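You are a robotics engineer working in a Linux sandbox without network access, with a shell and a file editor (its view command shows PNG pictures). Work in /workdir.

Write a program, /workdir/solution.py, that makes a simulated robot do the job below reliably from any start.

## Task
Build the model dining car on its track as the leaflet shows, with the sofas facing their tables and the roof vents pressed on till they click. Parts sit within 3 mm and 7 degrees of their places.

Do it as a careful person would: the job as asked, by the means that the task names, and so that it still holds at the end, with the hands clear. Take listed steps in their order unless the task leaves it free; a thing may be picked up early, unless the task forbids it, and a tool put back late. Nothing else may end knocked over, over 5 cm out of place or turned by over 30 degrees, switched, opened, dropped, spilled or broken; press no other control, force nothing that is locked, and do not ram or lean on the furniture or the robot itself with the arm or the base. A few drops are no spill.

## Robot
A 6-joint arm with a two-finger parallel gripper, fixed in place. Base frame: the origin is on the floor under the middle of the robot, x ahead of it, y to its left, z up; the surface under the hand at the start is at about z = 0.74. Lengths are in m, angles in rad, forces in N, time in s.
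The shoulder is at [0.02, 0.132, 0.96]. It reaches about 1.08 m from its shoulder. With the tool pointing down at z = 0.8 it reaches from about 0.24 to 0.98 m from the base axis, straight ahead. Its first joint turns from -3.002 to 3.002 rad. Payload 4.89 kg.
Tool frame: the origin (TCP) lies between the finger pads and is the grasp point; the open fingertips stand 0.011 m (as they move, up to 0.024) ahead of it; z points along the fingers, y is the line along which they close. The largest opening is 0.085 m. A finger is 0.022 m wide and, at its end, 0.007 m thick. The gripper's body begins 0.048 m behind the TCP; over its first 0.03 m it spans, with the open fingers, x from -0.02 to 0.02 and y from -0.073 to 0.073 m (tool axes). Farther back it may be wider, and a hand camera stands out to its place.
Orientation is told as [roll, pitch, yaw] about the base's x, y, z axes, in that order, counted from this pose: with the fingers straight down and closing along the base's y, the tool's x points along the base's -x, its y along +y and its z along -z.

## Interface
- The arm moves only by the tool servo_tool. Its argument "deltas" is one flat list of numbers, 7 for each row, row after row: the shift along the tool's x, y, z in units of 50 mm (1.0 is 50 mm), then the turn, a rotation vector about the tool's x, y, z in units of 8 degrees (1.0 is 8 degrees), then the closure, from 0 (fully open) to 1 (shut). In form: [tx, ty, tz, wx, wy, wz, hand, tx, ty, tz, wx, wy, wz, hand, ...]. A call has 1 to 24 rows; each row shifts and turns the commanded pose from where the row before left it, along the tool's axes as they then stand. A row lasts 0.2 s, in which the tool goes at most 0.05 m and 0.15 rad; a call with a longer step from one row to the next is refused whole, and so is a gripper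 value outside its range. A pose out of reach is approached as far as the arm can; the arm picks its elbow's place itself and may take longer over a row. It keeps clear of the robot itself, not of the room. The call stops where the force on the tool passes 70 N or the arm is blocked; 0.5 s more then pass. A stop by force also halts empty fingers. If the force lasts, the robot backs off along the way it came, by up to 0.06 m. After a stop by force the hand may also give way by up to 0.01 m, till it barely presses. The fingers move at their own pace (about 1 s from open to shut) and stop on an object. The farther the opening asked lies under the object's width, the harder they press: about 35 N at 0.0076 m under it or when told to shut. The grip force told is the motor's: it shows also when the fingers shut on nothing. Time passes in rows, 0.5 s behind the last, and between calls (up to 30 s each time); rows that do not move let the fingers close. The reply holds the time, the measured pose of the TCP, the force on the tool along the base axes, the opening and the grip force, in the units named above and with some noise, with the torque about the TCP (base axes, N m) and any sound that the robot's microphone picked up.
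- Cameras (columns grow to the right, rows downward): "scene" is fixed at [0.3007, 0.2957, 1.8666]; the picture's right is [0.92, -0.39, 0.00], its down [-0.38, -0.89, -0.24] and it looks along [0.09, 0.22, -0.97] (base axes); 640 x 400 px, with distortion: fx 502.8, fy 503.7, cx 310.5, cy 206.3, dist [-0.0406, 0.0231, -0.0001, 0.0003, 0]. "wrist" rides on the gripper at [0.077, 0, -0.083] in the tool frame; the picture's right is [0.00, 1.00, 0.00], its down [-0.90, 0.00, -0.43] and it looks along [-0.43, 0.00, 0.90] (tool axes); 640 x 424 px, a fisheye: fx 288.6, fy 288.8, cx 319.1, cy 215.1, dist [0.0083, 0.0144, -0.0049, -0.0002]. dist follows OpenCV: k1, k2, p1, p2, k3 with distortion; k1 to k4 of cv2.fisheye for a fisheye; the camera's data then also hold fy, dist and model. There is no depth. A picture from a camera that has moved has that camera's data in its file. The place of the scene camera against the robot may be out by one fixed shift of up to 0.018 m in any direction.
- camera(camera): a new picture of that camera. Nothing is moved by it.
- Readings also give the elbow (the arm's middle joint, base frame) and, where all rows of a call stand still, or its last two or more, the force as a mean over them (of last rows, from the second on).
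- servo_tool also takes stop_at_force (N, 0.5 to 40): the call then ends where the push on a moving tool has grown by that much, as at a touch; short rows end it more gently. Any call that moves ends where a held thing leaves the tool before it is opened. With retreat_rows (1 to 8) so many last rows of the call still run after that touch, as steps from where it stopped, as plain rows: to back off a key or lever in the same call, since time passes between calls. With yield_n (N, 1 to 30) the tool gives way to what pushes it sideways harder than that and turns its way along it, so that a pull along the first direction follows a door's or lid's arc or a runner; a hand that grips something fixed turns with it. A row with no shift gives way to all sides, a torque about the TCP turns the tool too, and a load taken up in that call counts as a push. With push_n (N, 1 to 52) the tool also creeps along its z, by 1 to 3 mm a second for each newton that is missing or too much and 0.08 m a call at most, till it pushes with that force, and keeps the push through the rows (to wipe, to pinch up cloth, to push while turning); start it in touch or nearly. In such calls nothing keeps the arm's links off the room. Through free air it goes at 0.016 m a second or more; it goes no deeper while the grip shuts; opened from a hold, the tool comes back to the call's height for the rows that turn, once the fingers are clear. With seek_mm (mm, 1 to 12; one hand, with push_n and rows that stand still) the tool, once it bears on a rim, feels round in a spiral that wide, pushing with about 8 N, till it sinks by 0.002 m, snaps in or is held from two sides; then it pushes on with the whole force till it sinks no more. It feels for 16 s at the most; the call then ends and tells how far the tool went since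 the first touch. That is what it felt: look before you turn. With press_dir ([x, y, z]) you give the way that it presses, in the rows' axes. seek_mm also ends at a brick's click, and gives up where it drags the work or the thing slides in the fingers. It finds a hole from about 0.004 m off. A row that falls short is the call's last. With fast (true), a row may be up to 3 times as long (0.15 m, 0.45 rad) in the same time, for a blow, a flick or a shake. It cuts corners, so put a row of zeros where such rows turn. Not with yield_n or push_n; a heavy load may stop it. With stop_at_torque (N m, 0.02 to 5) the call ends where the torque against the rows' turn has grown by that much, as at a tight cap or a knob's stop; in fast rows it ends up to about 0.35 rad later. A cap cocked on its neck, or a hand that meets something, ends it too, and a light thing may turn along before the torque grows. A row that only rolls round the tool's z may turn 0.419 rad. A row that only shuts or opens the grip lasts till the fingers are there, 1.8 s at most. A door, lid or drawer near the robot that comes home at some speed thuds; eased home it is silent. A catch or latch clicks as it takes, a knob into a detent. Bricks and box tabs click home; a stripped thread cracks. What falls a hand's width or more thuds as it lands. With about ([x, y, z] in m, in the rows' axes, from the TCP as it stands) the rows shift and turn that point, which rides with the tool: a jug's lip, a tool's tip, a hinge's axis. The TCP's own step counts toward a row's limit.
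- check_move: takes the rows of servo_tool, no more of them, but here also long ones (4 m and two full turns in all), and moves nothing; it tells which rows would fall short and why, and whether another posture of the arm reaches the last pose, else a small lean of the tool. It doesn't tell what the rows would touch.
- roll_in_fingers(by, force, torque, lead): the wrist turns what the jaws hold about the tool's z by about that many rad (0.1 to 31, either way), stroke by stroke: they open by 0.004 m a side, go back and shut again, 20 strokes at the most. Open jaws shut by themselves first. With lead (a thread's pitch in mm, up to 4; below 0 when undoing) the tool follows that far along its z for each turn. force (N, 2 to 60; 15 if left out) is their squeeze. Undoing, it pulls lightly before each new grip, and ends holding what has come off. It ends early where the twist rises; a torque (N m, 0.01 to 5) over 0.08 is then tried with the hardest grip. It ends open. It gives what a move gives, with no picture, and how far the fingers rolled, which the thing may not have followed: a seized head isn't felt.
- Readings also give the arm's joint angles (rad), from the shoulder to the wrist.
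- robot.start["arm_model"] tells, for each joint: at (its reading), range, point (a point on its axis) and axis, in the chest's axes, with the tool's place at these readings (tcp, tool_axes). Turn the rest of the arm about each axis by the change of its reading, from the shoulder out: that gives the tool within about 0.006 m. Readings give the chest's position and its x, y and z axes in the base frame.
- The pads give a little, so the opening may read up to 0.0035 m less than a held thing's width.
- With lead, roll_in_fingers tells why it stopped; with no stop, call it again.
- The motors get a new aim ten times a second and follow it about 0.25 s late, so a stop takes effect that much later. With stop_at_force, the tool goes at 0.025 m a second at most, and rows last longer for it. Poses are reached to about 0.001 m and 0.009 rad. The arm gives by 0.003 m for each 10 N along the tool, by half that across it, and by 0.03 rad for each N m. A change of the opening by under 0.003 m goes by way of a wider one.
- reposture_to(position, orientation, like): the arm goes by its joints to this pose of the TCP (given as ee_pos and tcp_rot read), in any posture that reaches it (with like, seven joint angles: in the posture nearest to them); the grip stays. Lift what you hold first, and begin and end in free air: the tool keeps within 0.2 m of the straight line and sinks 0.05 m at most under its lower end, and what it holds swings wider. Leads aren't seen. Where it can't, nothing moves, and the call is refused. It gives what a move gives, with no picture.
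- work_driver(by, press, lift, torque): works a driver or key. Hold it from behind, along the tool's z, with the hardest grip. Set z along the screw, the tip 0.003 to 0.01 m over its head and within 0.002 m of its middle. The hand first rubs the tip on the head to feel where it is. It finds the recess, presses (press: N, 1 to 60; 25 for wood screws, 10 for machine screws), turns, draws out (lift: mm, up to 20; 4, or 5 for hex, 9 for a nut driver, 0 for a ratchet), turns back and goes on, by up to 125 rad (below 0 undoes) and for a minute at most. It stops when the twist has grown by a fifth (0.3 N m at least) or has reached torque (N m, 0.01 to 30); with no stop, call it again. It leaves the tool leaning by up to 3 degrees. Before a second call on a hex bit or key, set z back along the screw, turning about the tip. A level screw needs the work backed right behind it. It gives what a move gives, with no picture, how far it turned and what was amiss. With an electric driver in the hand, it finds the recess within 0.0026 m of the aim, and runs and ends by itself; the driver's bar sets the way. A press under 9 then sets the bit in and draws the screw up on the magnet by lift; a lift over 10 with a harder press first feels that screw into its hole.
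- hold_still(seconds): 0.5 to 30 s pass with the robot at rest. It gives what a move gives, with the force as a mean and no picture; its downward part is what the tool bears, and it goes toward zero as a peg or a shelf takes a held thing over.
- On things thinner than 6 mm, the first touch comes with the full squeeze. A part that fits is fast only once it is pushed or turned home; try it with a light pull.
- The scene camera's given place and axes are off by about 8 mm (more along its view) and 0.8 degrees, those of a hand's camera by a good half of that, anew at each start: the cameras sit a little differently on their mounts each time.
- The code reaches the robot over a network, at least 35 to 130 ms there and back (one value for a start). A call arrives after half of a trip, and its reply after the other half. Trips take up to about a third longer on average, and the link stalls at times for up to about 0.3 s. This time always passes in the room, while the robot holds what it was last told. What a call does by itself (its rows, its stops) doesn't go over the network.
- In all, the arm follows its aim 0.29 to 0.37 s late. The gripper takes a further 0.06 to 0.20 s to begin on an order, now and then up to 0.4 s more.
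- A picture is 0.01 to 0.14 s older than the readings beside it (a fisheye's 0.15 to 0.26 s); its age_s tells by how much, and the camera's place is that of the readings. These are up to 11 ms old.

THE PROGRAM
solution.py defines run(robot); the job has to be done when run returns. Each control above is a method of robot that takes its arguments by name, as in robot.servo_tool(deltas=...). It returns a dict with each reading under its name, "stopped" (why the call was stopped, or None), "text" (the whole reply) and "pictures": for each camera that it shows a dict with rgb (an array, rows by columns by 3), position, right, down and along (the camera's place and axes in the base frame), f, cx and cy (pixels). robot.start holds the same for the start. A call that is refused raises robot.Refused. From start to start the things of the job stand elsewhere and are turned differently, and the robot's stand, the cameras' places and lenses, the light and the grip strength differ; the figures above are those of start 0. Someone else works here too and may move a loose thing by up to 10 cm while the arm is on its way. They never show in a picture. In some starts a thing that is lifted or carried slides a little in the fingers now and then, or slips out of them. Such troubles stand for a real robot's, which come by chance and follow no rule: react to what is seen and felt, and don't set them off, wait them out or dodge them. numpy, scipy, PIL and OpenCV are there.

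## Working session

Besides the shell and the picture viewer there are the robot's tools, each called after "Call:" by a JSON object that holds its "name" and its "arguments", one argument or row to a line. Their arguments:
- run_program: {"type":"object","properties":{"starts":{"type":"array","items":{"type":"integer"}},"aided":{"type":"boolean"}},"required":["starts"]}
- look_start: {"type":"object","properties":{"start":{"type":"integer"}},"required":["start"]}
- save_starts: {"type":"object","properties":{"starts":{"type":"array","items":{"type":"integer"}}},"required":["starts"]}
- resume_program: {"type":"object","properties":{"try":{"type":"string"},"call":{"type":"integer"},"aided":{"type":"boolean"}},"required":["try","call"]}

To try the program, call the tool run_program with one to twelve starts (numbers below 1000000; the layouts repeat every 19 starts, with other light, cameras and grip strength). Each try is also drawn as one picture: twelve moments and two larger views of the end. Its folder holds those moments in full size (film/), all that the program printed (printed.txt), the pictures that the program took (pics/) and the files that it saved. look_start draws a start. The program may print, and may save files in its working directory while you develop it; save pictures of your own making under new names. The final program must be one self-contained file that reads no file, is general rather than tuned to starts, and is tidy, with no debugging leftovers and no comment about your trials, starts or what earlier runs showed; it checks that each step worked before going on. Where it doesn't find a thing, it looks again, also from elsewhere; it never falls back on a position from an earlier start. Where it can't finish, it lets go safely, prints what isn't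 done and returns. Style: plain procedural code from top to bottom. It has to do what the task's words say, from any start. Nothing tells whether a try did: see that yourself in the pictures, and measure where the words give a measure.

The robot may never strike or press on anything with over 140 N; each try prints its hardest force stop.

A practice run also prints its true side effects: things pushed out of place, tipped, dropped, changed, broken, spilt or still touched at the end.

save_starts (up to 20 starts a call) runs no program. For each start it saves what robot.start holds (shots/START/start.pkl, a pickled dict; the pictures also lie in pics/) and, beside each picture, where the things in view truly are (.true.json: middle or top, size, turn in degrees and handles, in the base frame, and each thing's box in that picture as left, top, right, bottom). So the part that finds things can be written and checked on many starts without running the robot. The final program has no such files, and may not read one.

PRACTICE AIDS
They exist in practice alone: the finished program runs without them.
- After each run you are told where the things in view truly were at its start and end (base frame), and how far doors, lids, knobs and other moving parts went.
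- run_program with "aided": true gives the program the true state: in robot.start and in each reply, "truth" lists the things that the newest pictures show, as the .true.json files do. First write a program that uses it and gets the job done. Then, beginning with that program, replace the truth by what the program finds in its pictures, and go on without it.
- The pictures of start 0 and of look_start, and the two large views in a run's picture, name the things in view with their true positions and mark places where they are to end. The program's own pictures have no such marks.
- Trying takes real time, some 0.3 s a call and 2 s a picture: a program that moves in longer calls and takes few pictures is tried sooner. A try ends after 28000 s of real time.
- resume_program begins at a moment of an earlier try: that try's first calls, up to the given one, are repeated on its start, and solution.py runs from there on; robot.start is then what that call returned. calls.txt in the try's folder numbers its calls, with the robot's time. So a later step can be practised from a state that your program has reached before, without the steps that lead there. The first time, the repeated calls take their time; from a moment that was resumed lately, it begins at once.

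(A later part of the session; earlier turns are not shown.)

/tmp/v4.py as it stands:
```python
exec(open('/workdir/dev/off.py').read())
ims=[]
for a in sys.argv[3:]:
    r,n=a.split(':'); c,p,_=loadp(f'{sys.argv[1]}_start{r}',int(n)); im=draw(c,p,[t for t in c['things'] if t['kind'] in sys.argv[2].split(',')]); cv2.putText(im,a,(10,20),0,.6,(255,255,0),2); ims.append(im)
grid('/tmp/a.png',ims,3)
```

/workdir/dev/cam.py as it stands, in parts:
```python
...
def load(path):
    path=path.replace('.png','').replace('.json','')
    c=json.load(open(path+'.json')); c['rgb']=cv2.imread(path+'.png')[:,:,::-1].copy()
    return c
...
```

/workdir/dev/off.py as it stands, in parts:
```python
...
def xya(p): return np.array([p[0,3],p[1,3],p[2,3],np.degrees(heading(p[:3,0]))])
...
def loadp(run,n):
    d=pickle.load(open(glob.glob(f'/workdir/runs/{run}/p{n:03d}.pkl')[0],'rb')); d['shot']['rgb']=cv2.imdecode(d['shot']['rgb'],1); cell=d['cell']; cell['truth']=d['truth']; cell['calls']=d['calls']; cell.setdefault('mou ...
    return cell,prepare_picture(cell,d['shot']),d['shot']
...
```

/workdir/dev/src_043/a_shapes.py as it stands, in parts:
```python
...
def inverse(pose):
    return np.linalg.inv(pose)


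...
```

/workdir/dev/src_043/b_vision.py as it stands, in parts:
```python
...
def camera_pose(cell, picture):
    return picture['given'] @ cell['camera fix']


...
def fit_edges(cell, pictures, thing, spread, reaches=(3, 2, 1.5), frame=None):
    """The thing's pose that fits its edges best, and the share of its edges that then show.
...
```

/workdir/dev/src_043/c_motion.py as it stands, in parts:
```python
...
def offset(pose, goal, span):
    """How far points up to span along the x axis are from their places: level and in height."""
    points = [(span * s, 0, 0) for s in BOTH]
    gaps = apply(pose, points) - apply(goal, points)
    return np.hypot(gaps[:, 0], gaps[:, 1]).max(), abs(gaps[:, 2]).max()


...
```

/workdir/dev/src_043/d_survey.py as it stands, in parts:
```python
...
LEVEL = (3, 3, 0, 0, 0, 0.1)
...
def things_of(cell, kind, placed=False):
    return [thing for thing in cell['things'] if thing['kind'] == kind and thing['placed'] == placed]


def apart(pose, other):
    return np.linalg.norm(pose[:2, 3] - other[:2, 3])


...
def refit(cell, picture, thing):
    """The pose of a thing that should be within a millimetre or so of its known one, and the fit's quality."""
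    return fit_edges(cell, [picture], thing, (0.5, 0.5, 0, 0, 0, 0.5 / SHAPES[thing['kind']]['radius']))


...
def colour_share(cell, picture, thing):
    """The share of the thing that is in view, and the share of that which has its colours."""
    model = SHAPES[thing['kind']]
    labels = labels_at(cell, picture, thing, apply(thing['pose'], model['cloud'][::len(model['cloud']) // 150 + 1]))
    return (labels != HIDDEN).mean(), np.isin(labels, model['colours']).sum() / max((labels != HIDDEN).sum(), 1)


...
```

View /tmp/b.png

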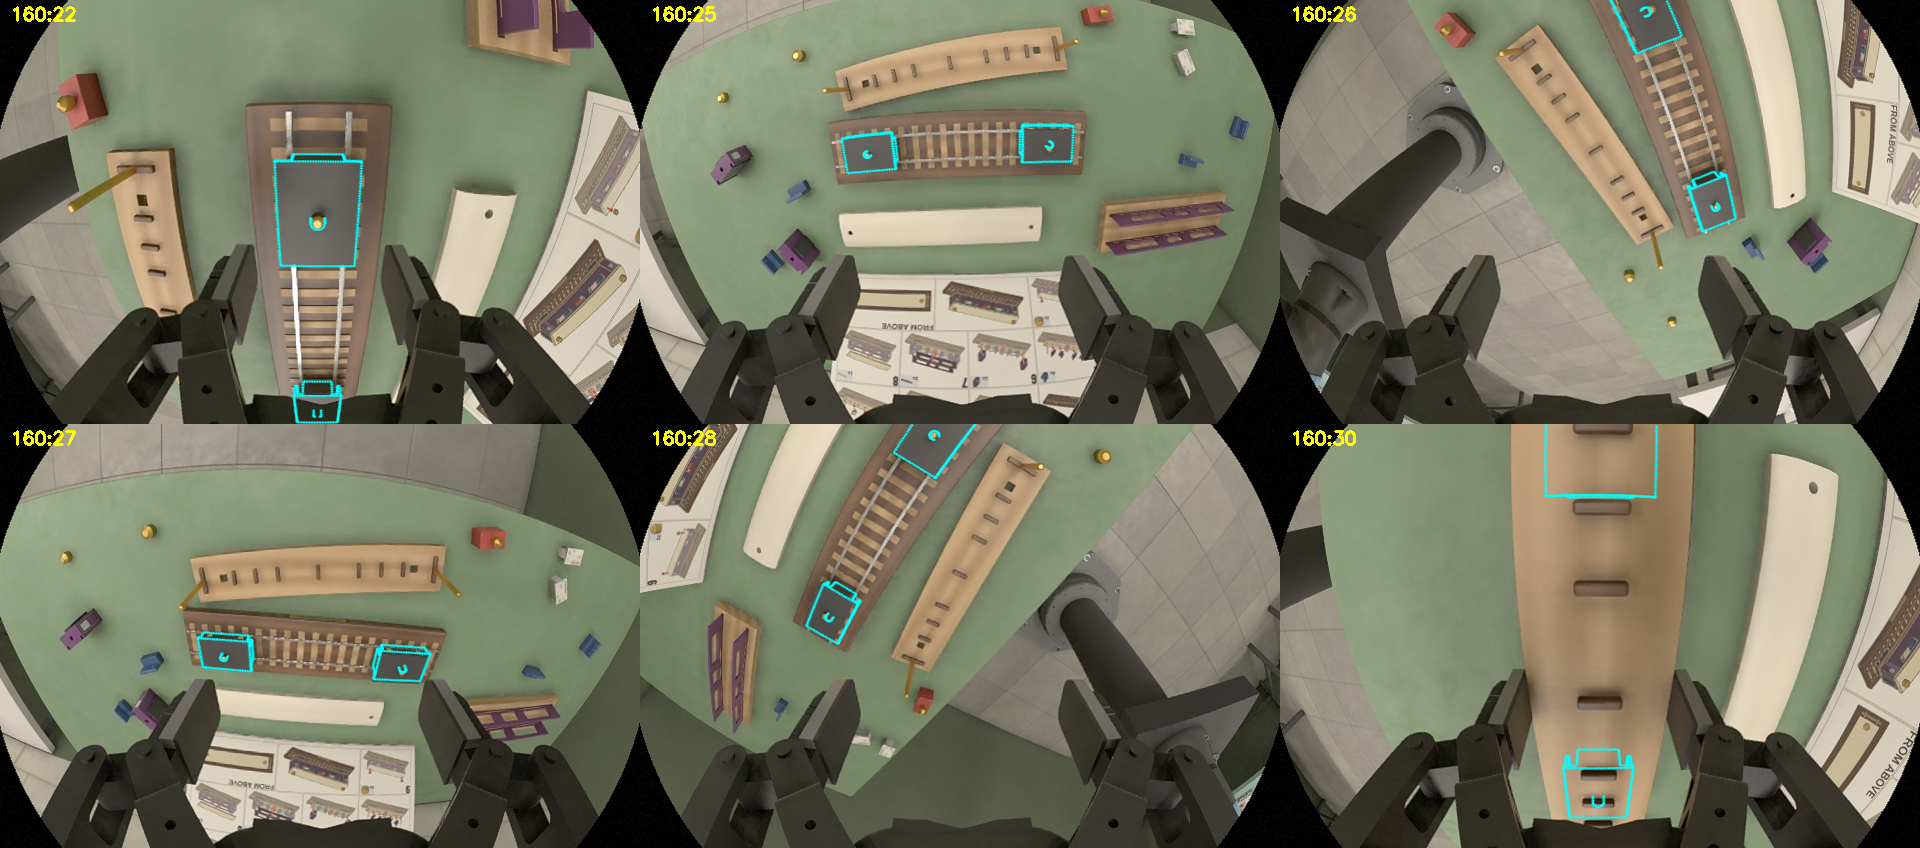

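View /tmp/a.png

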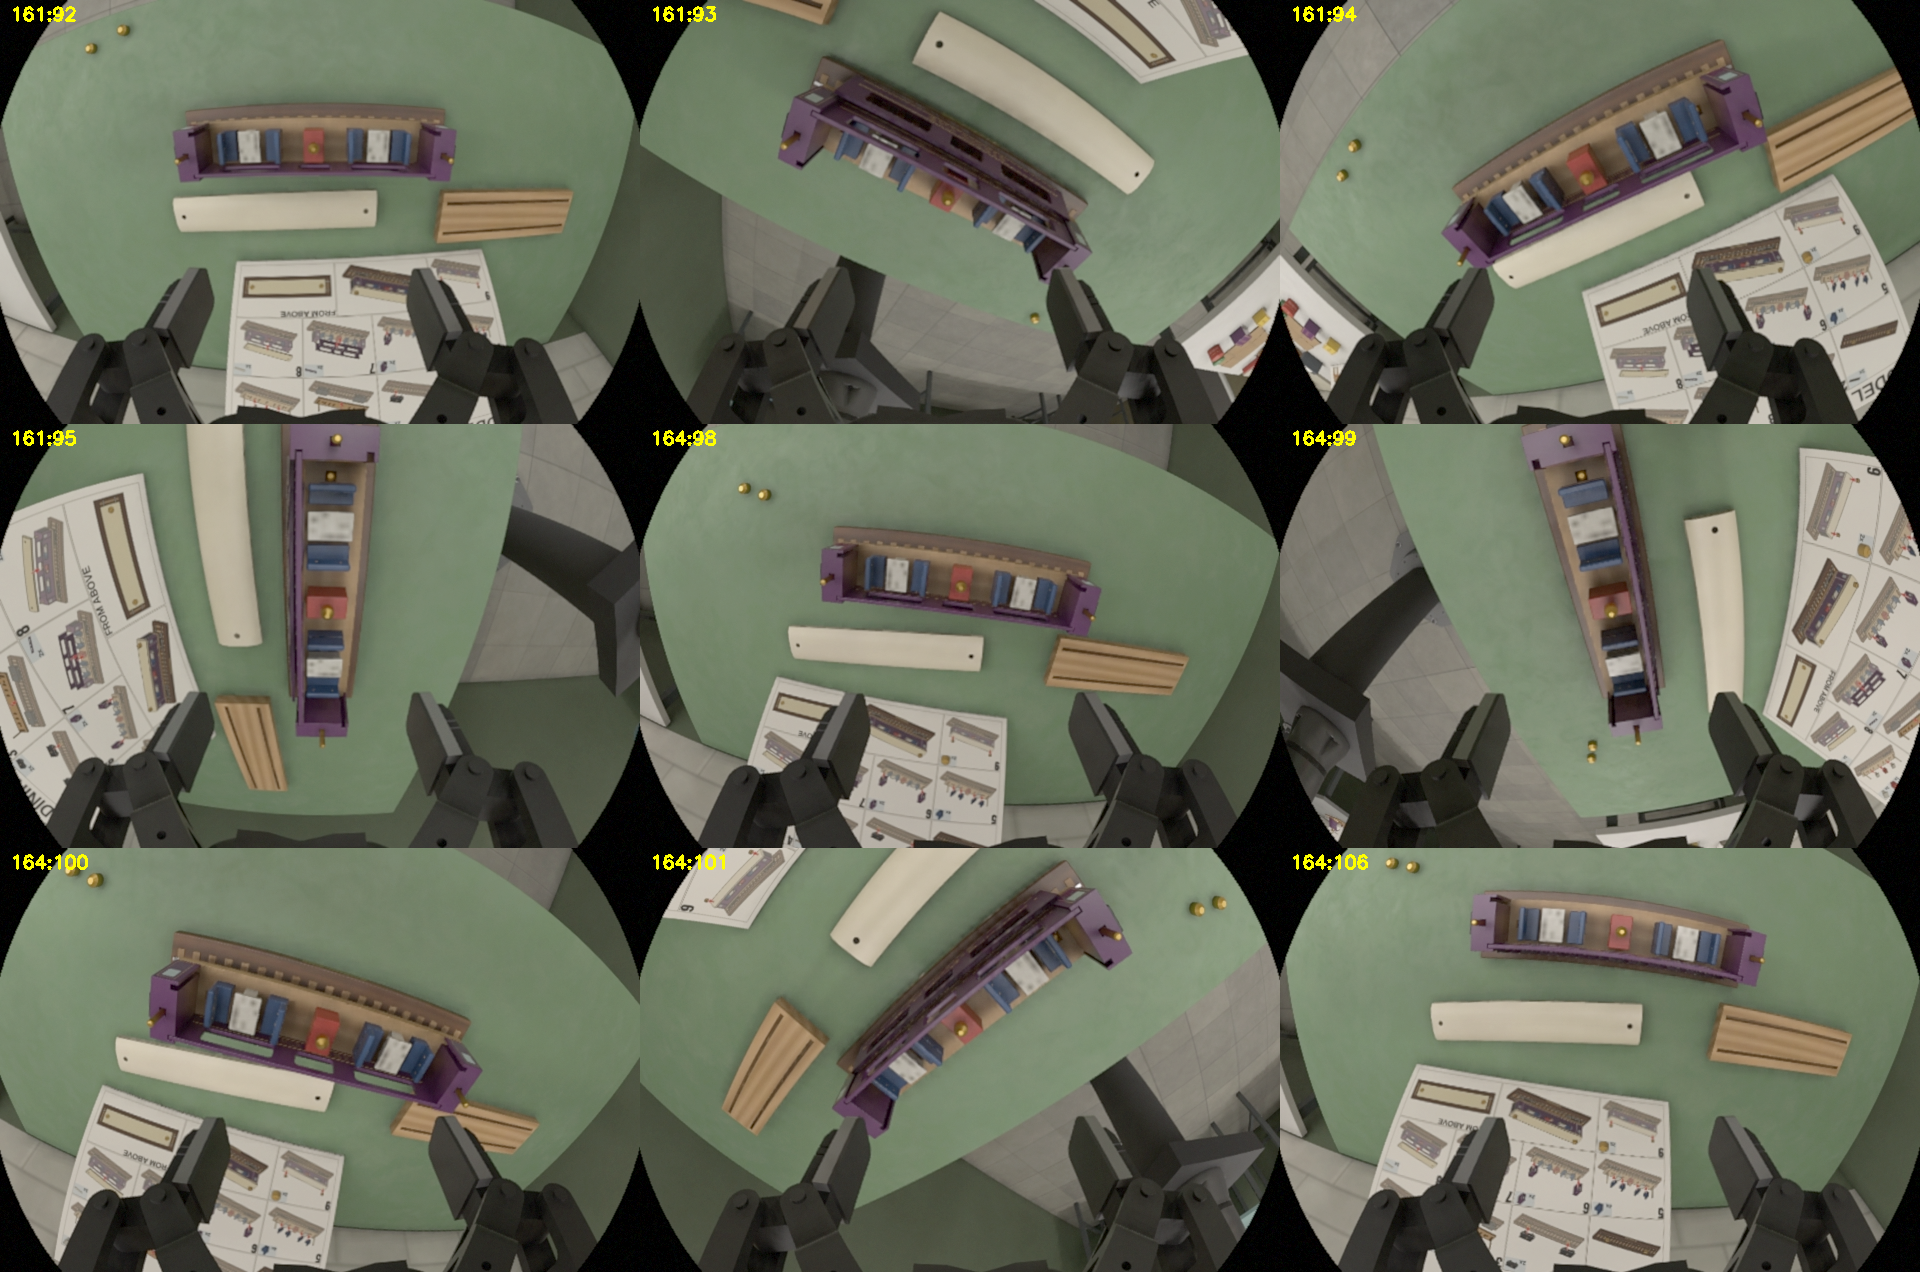

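```bash
cd /workdir; cat > /tmp/t1.py <<'E'
exec(open('/workdir/dev/off.py').read())
for n in (22,23,25,26,27,28,29):
    c,p,_=loadp('043_start160',n); t=c['track']; q0=refit(c,p,t); pose,q=fit_edges(c,[p],t,LEVEL,(6,4,2.5,1.5))
    print(n,np.array(colour_share(c,p,t)),'%.2f'%q0[1],xya(inverse(t['pose'])@q0[0]),'%.2f'%q,xya(inverse(t['pose'])@pose))
E
OMP_NUM_THREADS=1 python /tmp/t1.py; awk '/===== step 13/{f=1} f' runs/043_start159/log.txt | cut -c1-190 | grep -v ' at \[' | head -90
```

```text
22 [0.45 0.91] 0.93 [0.13 0.46 0.   0.06] 0.90 [0.14 0.55 0.   0.1 ]
23 [0.59 0.98] 0.98 [0.04 0.2  0.   0.04] 0.97 [0.04 0.22 0.   0.05]
25 [0.78 0.86] 0.89 [ 0.4   2.87  0.   -0.53] 0.94 [ 0.42  3.18  0.   -0.75]
26 [0.66 0.9 ] 0.90 [-0.33  2.62 -0.   -0.57] 0.94 [-0.34  2.83 -0.   -0.73]
27 [0.73 0.92] 0.87 [ 0.07  2.87  0.   -0.43] 0.95 [ 0.1   3.52  0.   -0.81]
28 [0.66 0.84] 0.94 [-0.59  3.   -0.   -0.72] 0.93 [-0.6   3.15 -0.   -0.84]
29 [0.33 0.96] 0.79 [-0.05  2.34 -0.   -0.23] 0.84 [-0.    3.48  0.   -0.8 ]
[572 1253s] ===== step 13 wall (0, -23.55, 53, 0) real 1109
[576 1262s] car p134 floor [-0.1  -0.21  1.5 ] end [ 0.23 -0.09 -0.21]
[579 1270s] car p135 floor [ 0.11 -0.26 -1.61] end [0.08 0.02 1.77]
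[587 1290s] p139 [393. 424. 974. -21.] 0.3s
[587 1290s] p139 [393. 424. 974. -21.] 0.3s
[587 1290s] p139 [393. 424. 974. -21.] 0.2s
[587 1290s] LOCATE p136-139 25s [363.53 435.4  740.5  -45.  ] -> (array([444.9 , 519.44, 799.83, 135.54]), 'tilt 103', np.float64(1.128579024825437), 'TRUE d [-10.8 -14.7  23.6] yaw -45.0 ti
[587 1290s] found wall [444.9  519.44 799.83 135.54] tilt 103 TRUE d [-10.8 -14.7  23.6] yaw -45.0 tilt 0
[587 1290s] grip of 88 0.1s ('SHIFT', [-44.0, -0.0], 7, 18, array([ 0.  , 18.16, 46.  ]), 'cost -3.4', 'stretch 646')
[596 1319s] pick p140 gap 4.0 F [-0.11 -0.09  0.16] [-0.42  0.   -0.37  0.    1.08  0.  ] TRUE d [-11.3 -15.1  23.6] yaw -45.0 tilt 0
[599 1333s] STOPPED stopped in row 9: the held thing left the tool; the commanded pose is now the measured one [0.3, -0.4, 0.2]
[599 1333s] MISHAP wall it slipped out of the fingers (next t27) tool [226.95 773.34 832.6  -45.01] line ['g', 'set_down', 'travel', 'g', 'g', 'follow', 'note_reading', 'note_reading']
[603 1342s] car p141
[606 1350s] car p142
[614 1369s] p146 [214. 743. 974.  25.] 0.3s
[614 1369s] p146 [214. 743. 974.  25.] 0.2s
[614 1369s] p146 [214. 743. 974.  25.] 0.2s
[614 1369s] LOCATE p143-146 21s [259.17 806.22 814.9  -45.01] -> (array([162.22, 710.38, 742.58, -45.71]), 'tilt 90', np.float64(1.3707447703427884), 'TRUE d [ 1.  -0.7 -0.6] yaw 134.0 tilt 
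[614 1369s] found wall [162.22 710.38 742.58 -45.71] tilt 90 TRUE d [ 1.  -0.7 -0.6] yaw 134.0 tilt 90
[614 1369s] grip of 106 0.1s ('SHIFT', [-226.0, -0.0], 49.6, 60.6, array([ 0.  , 19.64, 24.8 ]), 'cost -4.3', 'stretch 627')
[621 1391s] pick p147 gap 49.4 F [0.04 0.09 0.17] [-0.04  0.   -0.42  0.    0.    0.  ] TRUE d [ 0.3 -0.  -0.6] yaw 134.0 tilt 90
[624 1402s] p148 [195. 841. 836. 135.] 0.1s
[628 1411s] STOPPED stopped in row 17: the force on the tool changed by as much as was asked; the commanded pose now lies on the row's line, as far along as the tool got [-0.1, -0.7, 0.4]
[630 1414s] set down [213.12 859.28 762.   -44.99] tilt 90 track [-406.09   93.35   21.5 ]
[634 1422s] car p149
[637 1430s] car p150
[648 1454s] p154 [225. 836. 975. -12.] 0.1s
[648 1454s] p154 [225. 836. 975. -12.] 0.2s
[648 1454s] p154 [225. 836. 975. -12.] 0.2s
[648 1454s] LOCATE p151-154 26s [213.12 859.28 762.   -44.99] -> (array([213.41, 860.48, 761.5 , -45.1 ]), 'tilt 89', np.float64(1.546013383302401), 'TRUE d [ 0.2 -1.  -0. ] yaw -45.0 tilt 9
[648 1454s] found wall [213.41 860.48 761.5  -45.1 ] tilt 89 TRUE d [ 0.2 -1.  -0. ] yaw -45.0 tilt 90
[648 1454s] grip of 106 0.0s ('SCOOP', [-225.0, -0.0], 4, 27, array([ 0.  ,  0.  , 60.79]), 'cost -27.7', 'stretch 620')
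[657 1478s] pick p155 gap 4.1 F [-0.26 -0.32 -0.54] [-0.31  0.   -0.56  0.    1.42  0.  ] TRUE d [ 5.5  4.1 18. ] yaw -45.0 tilt 45
[660 1487s] in hand p156 [ 0.    0.07  0.   -0.02  0.22 -3.56] gap 4.1  TRUE d [ 0.4  -0.18  4.38] tilt 2
[660 1487s] car p156
[661 1489s]      [-0.41  5.9  59.96 -0.02 -1.64  2.47] F [ 0.    0.11 -0.45] M [0.02 0.05 0.02] 
[662 1494s]      [-0.27  5.61 43.16 -0.02 -1.64  2.47] F [ 0.12  0.09 -0.3 ] M [-0.01  0.    0.01] 
[662 1494s] MISHAP wall it did not come to bear on the ends (next t29) tool [420.65 493.64 896.9  -44.67] line ['insert', 'insert', 'g', 'level_wall']
[663 1496s] STOPPED stopped in row 7: the held thing left the tool; the commanded pose is now the measured one [0.6, 0.4, -0.4]
[663 1496s] SOUND thud
[663 1496s] MISHAP wall it slipped out of the fingers (next t30) tool [406.85 519.54 939.9  -59.91] line ['g', 'set_down', 'travel', 'g', 'g', 'follow', 'note_reading', 'note_reading']
[667 1505s] car p157
[670 1513s] car p158
[678 1533s] p162 [493. 455. 974.  -4.] 0.3s
[678 1533s] p162 [493. 455. 974.  -4.] 0.3s
[678 1533s] p162 [493. 455. 974.  -4.] 0.3s
[678 1533s] LOCATE p159-162 22s [406.7  519.41 879.66 -59.7 ] -> (array([427.68, 535.85, 765.99, -89.22]), 'tilt 85', np.float64(1.522382145656304), 'TRUE d [ 1.6 -0.5 -1.9] yaw -89.0 tilt 8
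[678 1533s] found wall [427.68 535.85 765.99 -89.22] tilt 85 TRUE d [ 1.6 -0.5 -1.9] yaw -89.0 tilt 86
[678 1533s] grip of 88 0.2s ('SHIFT', [-268.0, -10.0], 7, 18, array([58.  , 18.16, 46.  ]), 'cost 0.7', 'stretch 642')
[685 1557s] pick p163 gap 7.6 F [ 0.33  0.21 -0.15] [ 0.25  0.   -0.76  0.    1.58  0.  ] TRUE d [ 1.6 -0.8 -1.9] yaw -89.0 tilt 86
[685 1557s] way out [  0.01 120.     0.  ]
[687 1562s] MISHAP wall it is still under the car (next t31) tool [466.55 607.94 831.   -89.01] line ['g', 'draw_out', 'give_up_grip']
[691 1571s] car p164
[694 1578s] car p165
[703 1600s] p169 [485. 500. 975. -35.] 0.2s
[703 1600s] p169 [485. 500. 975. -35.] 0.3s
[703 1600s] p169 [485. 500. 975. -35.] 0.2s
[703 1600s] LOCATE p166-169 26s [427.72 536.1  765.99  90.83] -> (array([428.25, 535.83, 766.16,  90.87]), 'tilt 86', np.float64(1.5396564632750844), 'TRUE d [ 1.  -0.5 -2. ] yaw -89.0 tilt 
[703 1600s] found wall [428.25 535.83 766.16  90.87] tilt 86 TRUE d [ 1.  -0.5 -2. ] yaw -89.0 tilt 86
[703 1600s] grip of 88 0.3s ('SHIFT', [-88.0, 10.0], 7, 18, array([58.  , 18.16, 46.  ]), 'cost 2.4', 'stretch 643')
[711 1627s] pick p170 gap 7.7 F [ 0.18 -0.03  0.01] [ 0.5   0.   -0.67  0.    2.28  0.  ] TRUE d [ 0.8 -0.1 -2. ] yaw -89.0 tilt 86
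[711 1627s] way out [  0.01 120.     0.  ]
[713 1632s] MISHAP wall it is still under the car (next t32) tool [467.95 606.34 830.6   90.91] line ['g', 'draw_out', 'give_up_grip']
[716 1638s] car p171
[719 1646s] car p172
[728 1667s] p176 [483. 594. 975. -30.] 0.2s
[728 1667s] p176 [483. 594. 975. -30.] 0.2s
[728 1667s] p176 [483. 594. 975. -30.] 0.2s
[728 1667s] LOCATE p173-176 27s [428.46 535.42 766.16  90.91] -> (array([428.16, 535.99, 765.87,  90.75]), 'tilt 86', np.float64(1.5393945634775075), 'TRUE d [ 1.1 -0.6 -1.6] yaw -89.0 tilt 
[728 1667s] found wall [428.16 535.99 765.87  90.75] tilt 86 TRUE d [ 1.1 -0.6 -1.6] yaw -89.0 tilt 86
[728 1667s] grip of 88 0.3s ('SHIFT', [-269.0, -10.0], 20, 31, array([86.  , 18.02, 10.  ]), 'cost 2.6', 'stretch 648')
[736 1690s] pick p177 gap 20.8 F [-0.03 -0.13 -0.03] [ 0.62  0.   -0.32  0.    0.66  0.  ] TRUE d [ 0.3 -0.8 -1.6] yaw -89.0 tilt 87
[736 1690s] way out [  0.01 120.     0.  ]
[738 1696s] MISHAP wall it is still under the car (next t33) tool [431.55 634.44 822.7  -89.07] line ['g', 'draw_out', 'give_up_grip']
[742 1704s] car p178
[745 1712s] car p179
[753 1731s] p183 [489. 517. 975.   0.] 0.2s
[753 1731s] p183 [489. 517. 975.   0.] 0.2s
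[753 1731s] p183 [489. 517. 975.   0.] 0.2s
[753 1731s] LOCATE p180-183 27s [427.94 536.23 765.87  90.7 ] -> (array([427.7 , 535.95, 766.23,  90.91]), 'tilt 86', np.float64(1.6312143202405929), 'TRUE d [ 0.6 -0.7 -2. ] yaw -89.0 tilt 
[753 1731s] found wall [427.7  535.95 766.23  90.91] tilt 86 TRUE d [ 0.6 -0.7 -2. ] yaw -89.0 tilt 86
[753 1731s] grip of 88 0.4s ('SHIFT', [-268.0, -11.0], 7, 18, array([58.  , 22.96, 46.  ]), 'cost 5.5', 'stretch 645')
[753 1731s] MAKE ROOM wall [-25.73  16.48  25.73]
[753 1731s] way out [  0.01 120.     0.  ]
[753 1731s] grip of 88 0.1s ('SHIFT', [-268.0, -11.0], 49.6, 60.6, array([ 0.  , 14.84, 24.8 ]), 'cost -9.5', 'stretch 689')
[753 1731s] way out [  0.01 120.     0.  ]
[758 1761s] STOPPED stopped in row 13: the force on the tool changed by as much as was asked; the commanded pose now lies on the row's line, as far along as the tool got [0.3, -0.4, 1.0]
[760 1769s] DRAGGED wall [427.7  535.95 766.23  90.91] -> [427.71 655.95 766.23  90.91] 35s
[763 1775s] car p184
[766 1783s] car p185
```

```bash
cd /workdir; awk '/===== step 12/{f=1} /===== step 13/{f=0} f' runs/043_start159/log.txt | cut -c1-215 | grep -v ' at \[\|^\S* \S*      \[\|\] p[0-9]* \[.*s$' | head -60; OMP_NUM_THREADS=1 python /tmp/v4.py 043 wall 159:133 159:136 159:137 159:138 159:139 159:140 159:141 159:142 159:143
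```

```text
[497 1086s] ===== step 12 wall (0, 23.55, 53, 0) real 936
[500 1091s] car p116 floor [0.05 0.31 1.51] end [ 0.35  0.29 -3.42]
[503 1099s] car p117 floor [ 0.01 -0.05 -0.82] end [-0.46 -0.27  1.94]
[503 1099s] TEST: BELIEVED RACK SHIFTED from [267.87 815.07 740.5  134.98]
[505 1102s] RACK p118 [300.61 870.94 740.5  125.9 ] -> [267.86 815.03 740.5  135.01]
[505 1102s] MISHAP wall it is not where it was (next t24) tool [ 280.85  856.84  937.1  -107.98] line ['g', 'g', 'find_part']
[507 1108s] car p119 floor [-0.13  0.05  1.54] end [ 0.25 -0.07  2.02]
[510 1116s] car p120 floor [ 0.24  0.04 -1.  ] end [-0.13  0.09 -0.82]
[512 1119s] found wall [250.12 797.5  746.5  135.  ] tilt 0 TRUE d [ 0.9 -0.5 -0.3] yaw -45.0 tilt 0
[512 1119s] grip of 20 0.0s ('fit', [-225.0, 0.0], 4, 15, array([ 0.  ,  0.  , 55.19]), 'cost 1.4', 'stretch 714')
[519 1132s] pick p122 gap 3.8 F [ 0.06  0.13 -0.12] [-0.2   0.    0.31 -0.    5.    0.  ] TRUE d [ 1.1 -0.2 -0.3] yaw -45.0 tilt 0
[520 1135s] TEST DROP wall [476.96 550.41 856.4  -44.61] track [ -1.13  61.53 115.9 ] 24 25
[521 1138s] SOUND thud
[522 1140s] MISHAP wall it slipped out of the fingers (next t25) tool [449.65 522.94 912.   -44.5 ] line ['insert', 'travel', 'partial', 'set_opening', 'g', 'g', 'follow', 'note_reading', 'note_reading']
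[526 1149s] car p123 floor [-0.09 -0.13  0.76] end [-0.4   0.15  2.74]
[529 1157s] car p124 floor [ 0.16 -0.02 -1.34] end [ 0.16 -0.11 -0.34]
[538 1178s] p128 [485. 561. 974. -37.] 0.2s -wall(479,553,136|1.36)
[538 1178s] LOCATE p125-128 27s [449.35 523.08 856.5  -44.49] -> None
[540 1190s] found wall [285.3  832.53 746.5  134.98] tilt 0 TRUE d [ 0.7 -0.5 -0.3] yaw -45.0 tilt 0
[540 1190s] grip of 20 0.0s ('fit', [-225.0, 0.0], 4, 15, array([ 0.  ,  0.  , 55.19]), 'cost 1.4', 'stretch 757')
[547 1202s] pick p130 gap 3.6 F [ 0.24  0.02 -0.18] [0.16 0.   0.01 0.   0.   0.  ] TRUE d [ 0.5 -0.6 -0.3] yaw -45.0 tilt 0
[551 1211s] in hand p131 [ 0.   -0.08 -0.    0.01  0.49 -4.33] gap 3.6  TRUE d [1.23 0.19 0.63] tilt 0
[551 1211s] car p131 floor [0.   0.07 0.99]
[554 1217s] level wall [-0.   0.   0.2  0.  -0.   0. ]
[555 1219s] hover [ 0.41 -0.26 51.8   0.05  4.5  -5.54] TRUE d [-0.  -0.4 -0.1] yaw -45.0 tilt 0
[557 1222s] lower -> 48.80
[559 1224s] in hand p132 [ 0.    0.1  -0.   -0.02  0.35 -0.39] gap 3.6  TRUE d [1.16 0.25 0.53] tilt 0
[559 1224s] car p132 floor [-0.04  0.06 -0.08]
[562 1231s] level wall [-0.  -0.  -0.1  0.  -0.   0. ]
[563 1232s] hover [ 0.32  0.46 52.    2.01  1.15  1.85] TRUE d [ 0.6 -1.  -0.3] yaw -45.0 tilt 0
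[569 1249s] lower -> -0.20
[572 1253s] car p133 floor [-0.03  0.21 -0.65]
[572 1253s] CHECK p133 wall True vs seat [ 0.13 -0.01 -4.87] TRUE d [ 1.1 -0.8 -0.3] yaw -45.0 tilt 0
```

View /tmp/a.png

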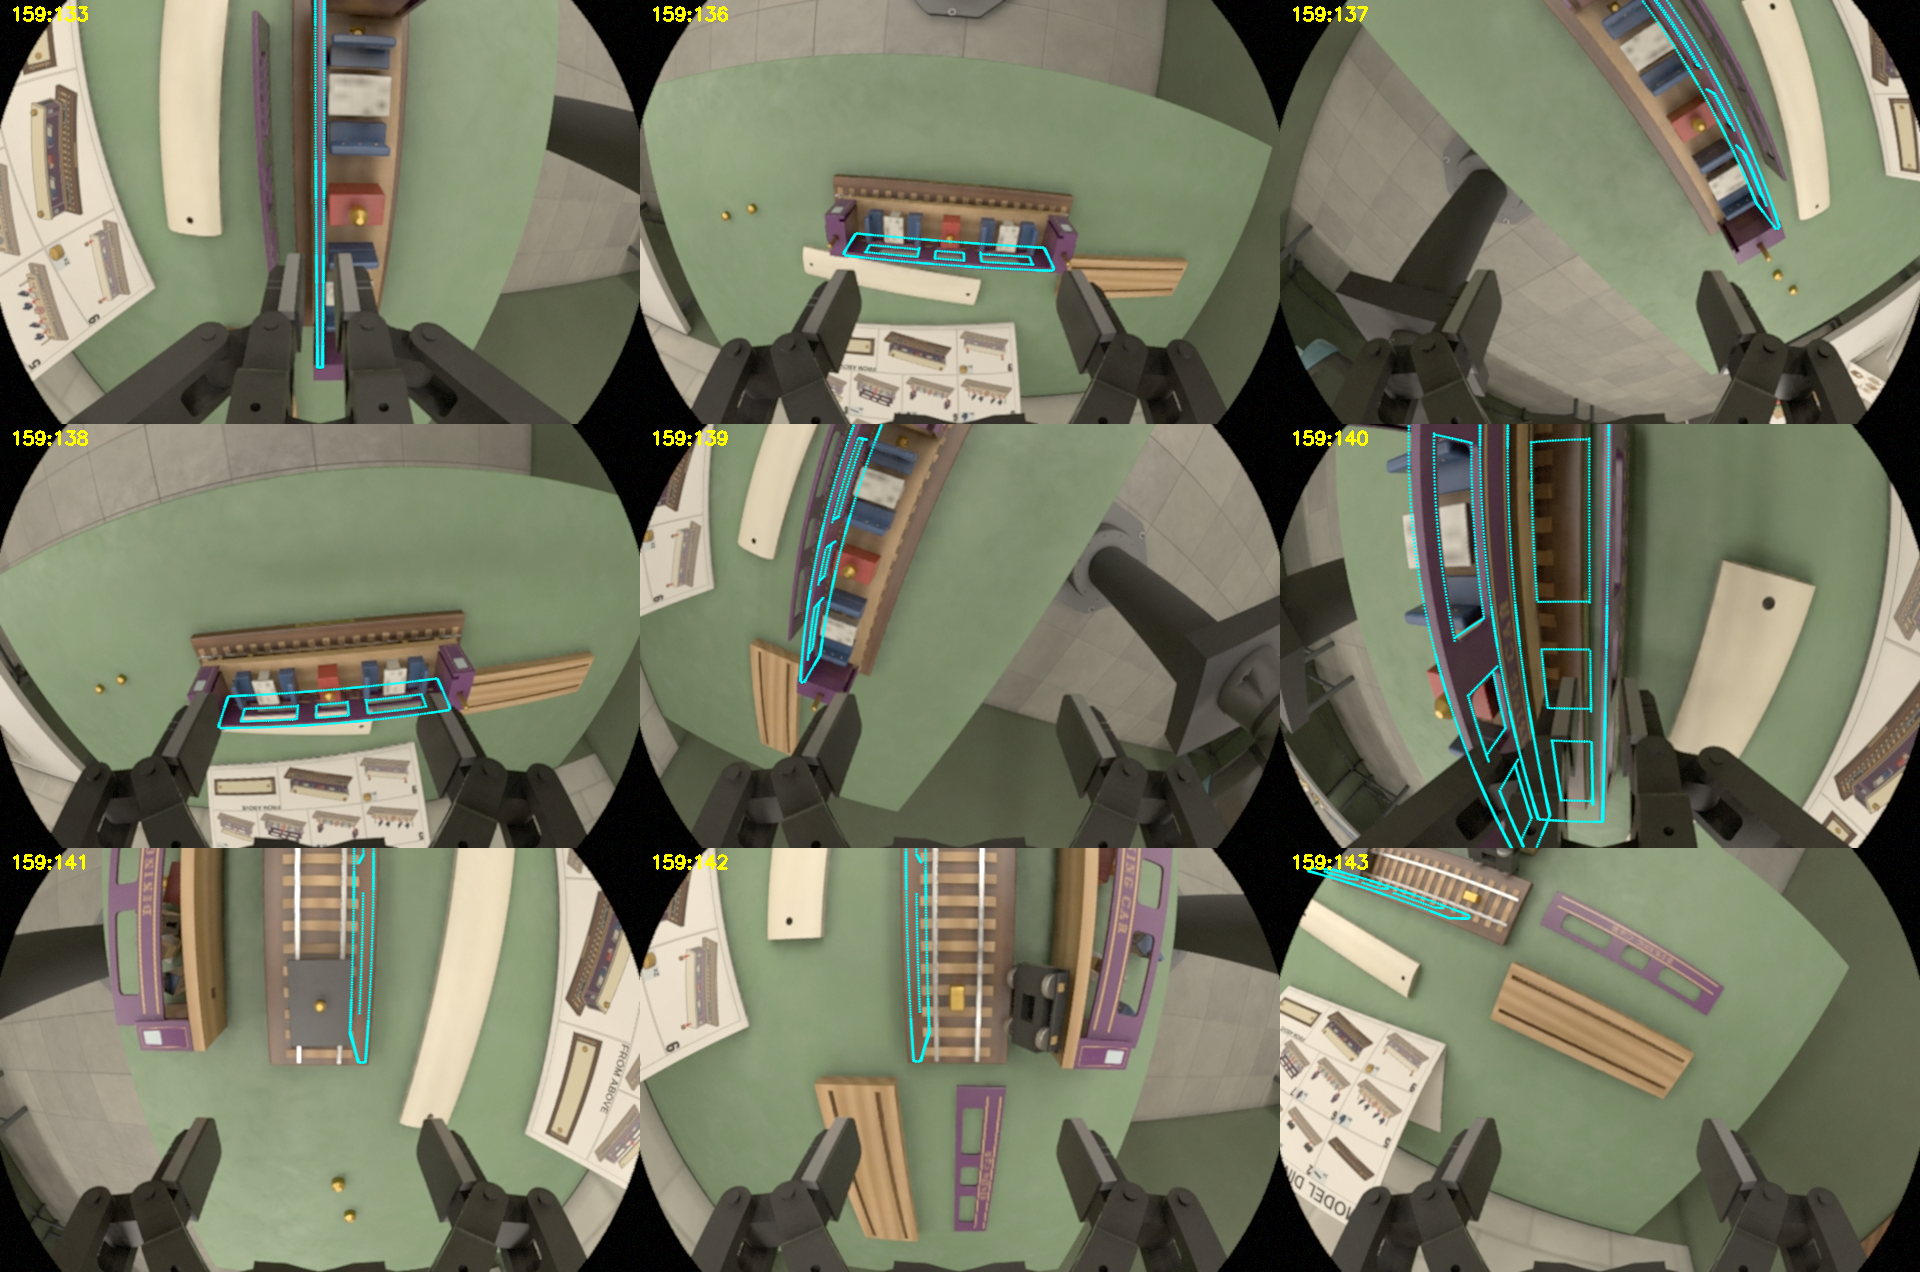

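```bash
cd /workdir; cat > /tmp/t2.py <<'E'
exec(open('/workdir/dev/off.py').read())
import re,os
R=[];E=[]
for run in sorted(glob.glob('/workdir/runs/%s_start*'%sys.argv[1])):
    run=os.path.basename(run); log=open(f'/workdir/runs/{run}/log.txt').read()
    ns={int(m) for m in re.findall(r'\] p(\d+) \[',log)}
    for a,b in re.findall(r'LOCATE p(\d+)-(\d+)',log): ns|=set(range(int(b)-2,int(b)+1))
    for n in sorted(ns):
        if run=='043_start160' and n>28 or run=='043_start159' and n>146: continue
        c,p,_=loadp(run,n); t=c['track']; v=colour_share(c,p,t)[0]
        if v<0.15: continue
        pose,q=fit_edges(c,[p],t,LEVEL,(6,4,2.5,1.5)); eye=camera_pose(c,p)
        R.append((run,n,v,q,offset(pose,t['pose'],112)[0],apart(eye,t['pose'])/(eye[2,3]-c['table']),len(things_of(c,'floor',True)),bool(c['held'])))
    for n in map(int,re.findall(r'car p(\d+)',log)):
        if n<70: continue
        c,p,_=loadp(run,n)
        for e in things_of(c,'end',True):
            if apart(e['pose'],p['tool'])<5 and not c['held'] and p['tool'][2,3]-e['pose'][2,3]>110: E.append((run,n,*colour_share(c,p,e),refit(c,p,e)[1]))
pickle.dump((R,E),open('/tmp/t2_%s.pkl'%sys.argv[1],'wb'))
E
(OMP_NUM_THREADS=1 timeout 550 python /tmp/t2.py 043 &  OMP_NUM_THREADS=1 timeout 550 python /tmp/t2.py 042; wait); cat > /tmp/t3.py <<'E'
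import pickle,numpy as np
np.set_printoptions(precision=2,suppress=True)
R=[];E=[]
for k in ('042','043'): r,e=pickle.load(open(f'/tmp/t2_{k}.pkl','rb')); R+=r;E+=e
A=np.array([r[2:] for r in R],float)
for fl in (0,1):
  for lo,hi in ((0,.6),(.6,1),(1,9)):
    m=(A[:,4]==fl)&(A[:,3]>=lo)&(A[:,3]<hi)&(A[:,5]==0)
    print(fl,lo,m.sum(),'view',np.percentile(A[m,0],[5,50,95]),'q',np.percentile(A[m,1],[5,50,95]),'off',np.percentile(A[m,2],[50,90,99,100]))
for r in R:
    if r[3]>.75 and r[4]>1.3 and r[5]<1: print(r[:2],np.array(r[2:]))
print(len(E)); 
for e in sorted(E,key=lambda e:e[3])[:34]: print(e[:2],np.array(e[2:]))
E
python /tmp/t3.py
```

```text
0 0 86 view [0.57 0.77 1.  ] q [0.79 0.91 0.98] off [0.59 2.71 4.36 4.82]
0 0.6 55 view [0.3  0.71 0.85] q [0.85 0.97 0.98] off [0.46 0.76 3.19 5.11]
0 1 94 view [0.18 0.58 0.86] q [0.8  0.95 0.98] off [0.59 1.69 2.58 3.21]
1 0 125 view [0.17 0.27 0.39] q [0.53 0.78 0.98] off [1.25 4.31 5.15 7.09]
1 0.6 122 view [0.16 0.39 0.49] q [0.51 0.81 0.95] off [0.82 4.76 5.91 9.39]
1 1 319 view [0.16 0.28 0.47] q [0.61 0.83 0.95] off [0.76 3.99 6.22 8.87]
('042_start144', 11) [0.76 0.84 2.71 0.24 0.   0.  ]
('042_start145', 22) [0.22 0.8  1.56 0.81 0.   0.  ]
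('042_start145', 93) [0.16 0.87 1.64 0.98 1.   0.  ]
('042_start145', 108) [0.18 0.75 4.92 0.59 1.   0.  ]
('042_start145', 126) [0.18 0.77 4.52 0.58 1.   0.  ]
('042_start145', 132) [0.18 0.8  4.25 0.57 1.   0.  ]
('042_start146', 94) [0.18 0.82 1.87 0.1  1.   0.  ]
('042_start147', 11) [0.84 0.83 2.73 0.23 0.   0.  ]
('042_start147', 73) [0.23 0.93 1.37 0.72 1.   0.  ]
('042_start148', 118) [0.3  0.78 1.91 0.44 1.   0.  ]
('042_start149', 11) [0.82 0.82 3.04 0.24 0.   0.  ]
('042_start149', 56) [0.18 0.81 1.58 0.41 1.   0.  ]
('042_start149', 94) [0.16 0.85 2.55 0.89 1.   0.  ]
('042_start150', 109) [0.3  0.75 2.53 0.22 1.   0.  ]
('042_start151', 106) [0.28 0.79 1.5  0.16 1.   0.  ]
('042_start151', 120) [0.22 0.84 2.52 0.73 1.   0.  ]
('042_start152', 77) [0.17 0.86 1.56 0.17 1.   0.  ]
('042_start152', 118) [0.22 0.85 1.72 0.1  1.   0.  ]
('042_start153', 11) [0.78 0.84 2.51 0.24 0.   0.  ]
('042_start153', 100) [0.28 0.82 2.41 0.27 1.   0.  ]
('042_start154', 11) [0.68 0.8  3.49 0.27 0.   0.  ]
('042_start154', 114) [0.2  0.93 1.4  0.95 1.   0.  ]
('042_start157', 65) [0.16 0.79 2.45 0.22 1.   0.  ]
('042_start157', 110) [0.2  0.83 2.34 0.32 1.   0.  ]
('043_start145', 83) [0.25 0.87 1.64 0.72 1.   0.  ]
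('043_start145', 86) [0.16 0.82 1.46 0.99 1.   0.  ]
('043_start147', 11) [0.82 0.84 2.45 0.24 0.   0.  ]
('043_start147', 51) [0.22 0.95 1.48 0.72 1.   0.  ]
('043_start151', 144) [0.22 0.84 2.36 0.74 1.   0.  ]
('043_start158', 11) [0.75 0.82 3.04 0.24 0.   0.  ]
('043_start158', 97) [0.26 0.81 2.08 0.21 1.   0.  ]
('043_start159', 126) [0.43 0.75 2.27 0.65 1.   0.  ]
('043_start159', 137) [0.16 0.87 1.62 0.33 1.   0.  ]
('043_start160', 26) [0.66 0.94 4.27 0.36 0.   0.  ]
('043_start160', 27) [0.73 0.95 5.11 0.68 0.   0.  ]
('043_start160', 28) [0.66 0.93 4.82 0.33 0.   0.  ]
('043_start161', 11) [0.77 0.82 2.62 0.24 0.   0.  ]
('043_start162', 11) [0.91 0.84 2.92 0.22 0.   0.  ]
('043_start162', 26) [0.76 0.77 1.31 0.36 0.   0.  ]
('043_start163', 11) [0.83 0.8  2.71 0.23 0.   0.  ]
('043_start163', 112) [0.37 0.77 3.71 0.53 1.   0.  ]
('043_start163', 118) [0.2  0.77 3.33 0.66 1.   0.  ]
('043_start163', 134) [0.21 0.78 2.05 0.07 1.   0.  ]
('043_start164', 105) [0.26 0.79 1.55 0.25 1.   0.  ]
('043_start165', 81) [0.16 0.76 4.14 0.83 1.   0.  ]
('043_start166', 11) [0.87 0.85 2.83 0.23 0.   0.  ]
292
('043_start159', 185) [0.86 0.   0.18]
('043_start159', 220) [0.86 0.   0.16]
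('043_start159', 165) [0.86 0.02 0.17]
('043_start159', 179) [0.86 0.02 0.15]
('043_start159', 206) [0.86 0.02 0.15]
('043_start159', 199) [0.86 0.03 0.2 ]
('043_start159', 213) [0.86 0.03 0.18]
('043_start159', 150) [0.86 0.03 0.15]
('043_start159', 158) [0.86 0.03 0.19]
('043_start159', 172) [0.86 0.03 0.18]
('043_start159', 192) [0.86 0.06 0.19]
('043_start159', 142) [0.86 0.07 0.15]
('043_start159', 198) [0.85 0.19 0.12]
('043_start159', 164) [0.86 0.2  0.12]
('043_start159', 141) [0.85 0.2  0.11]
('043_start159', 184) [0.85 0.2  0.12]
('043_start159', 205) [0.85 0.2  0.13]
('043_start159', 219) [0.85 0.2  0.12]
('043_start159', 191) [0.85 0.21 0.11]
('043_start159', 212) [0.85 0.21 0.11]
('043_start159', 149) [0.85 0.22 0.11]
('043_start159', 157) [0.85 0.22 0.11]
('043_start159', 178) [0.85 0.22 0.12]
('043_start159', 171) [0.85 0.23 0.11]
('042_start150', 90) [0.85 0.73 0.89]
('042_start157', 115) [0.92 0.74 0.72]
('042_start150', 80) [0.86 0.75 0.85]
('043_start151', 106) [0.87 0.75 0.76]
('042_start150', 107) [0.79 0.75 0.79]
('042_start150', 98) [0.85 0.76 0.86]
('043_start151', 140) [0.85 0.76 0.8 ]
('043_start151', 89) [0.86 0.76 0.83]
('043_start161', 83) [0.86 0.76 0.81]
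('043_start158', 81) [0.86 0.76 0.85]
```

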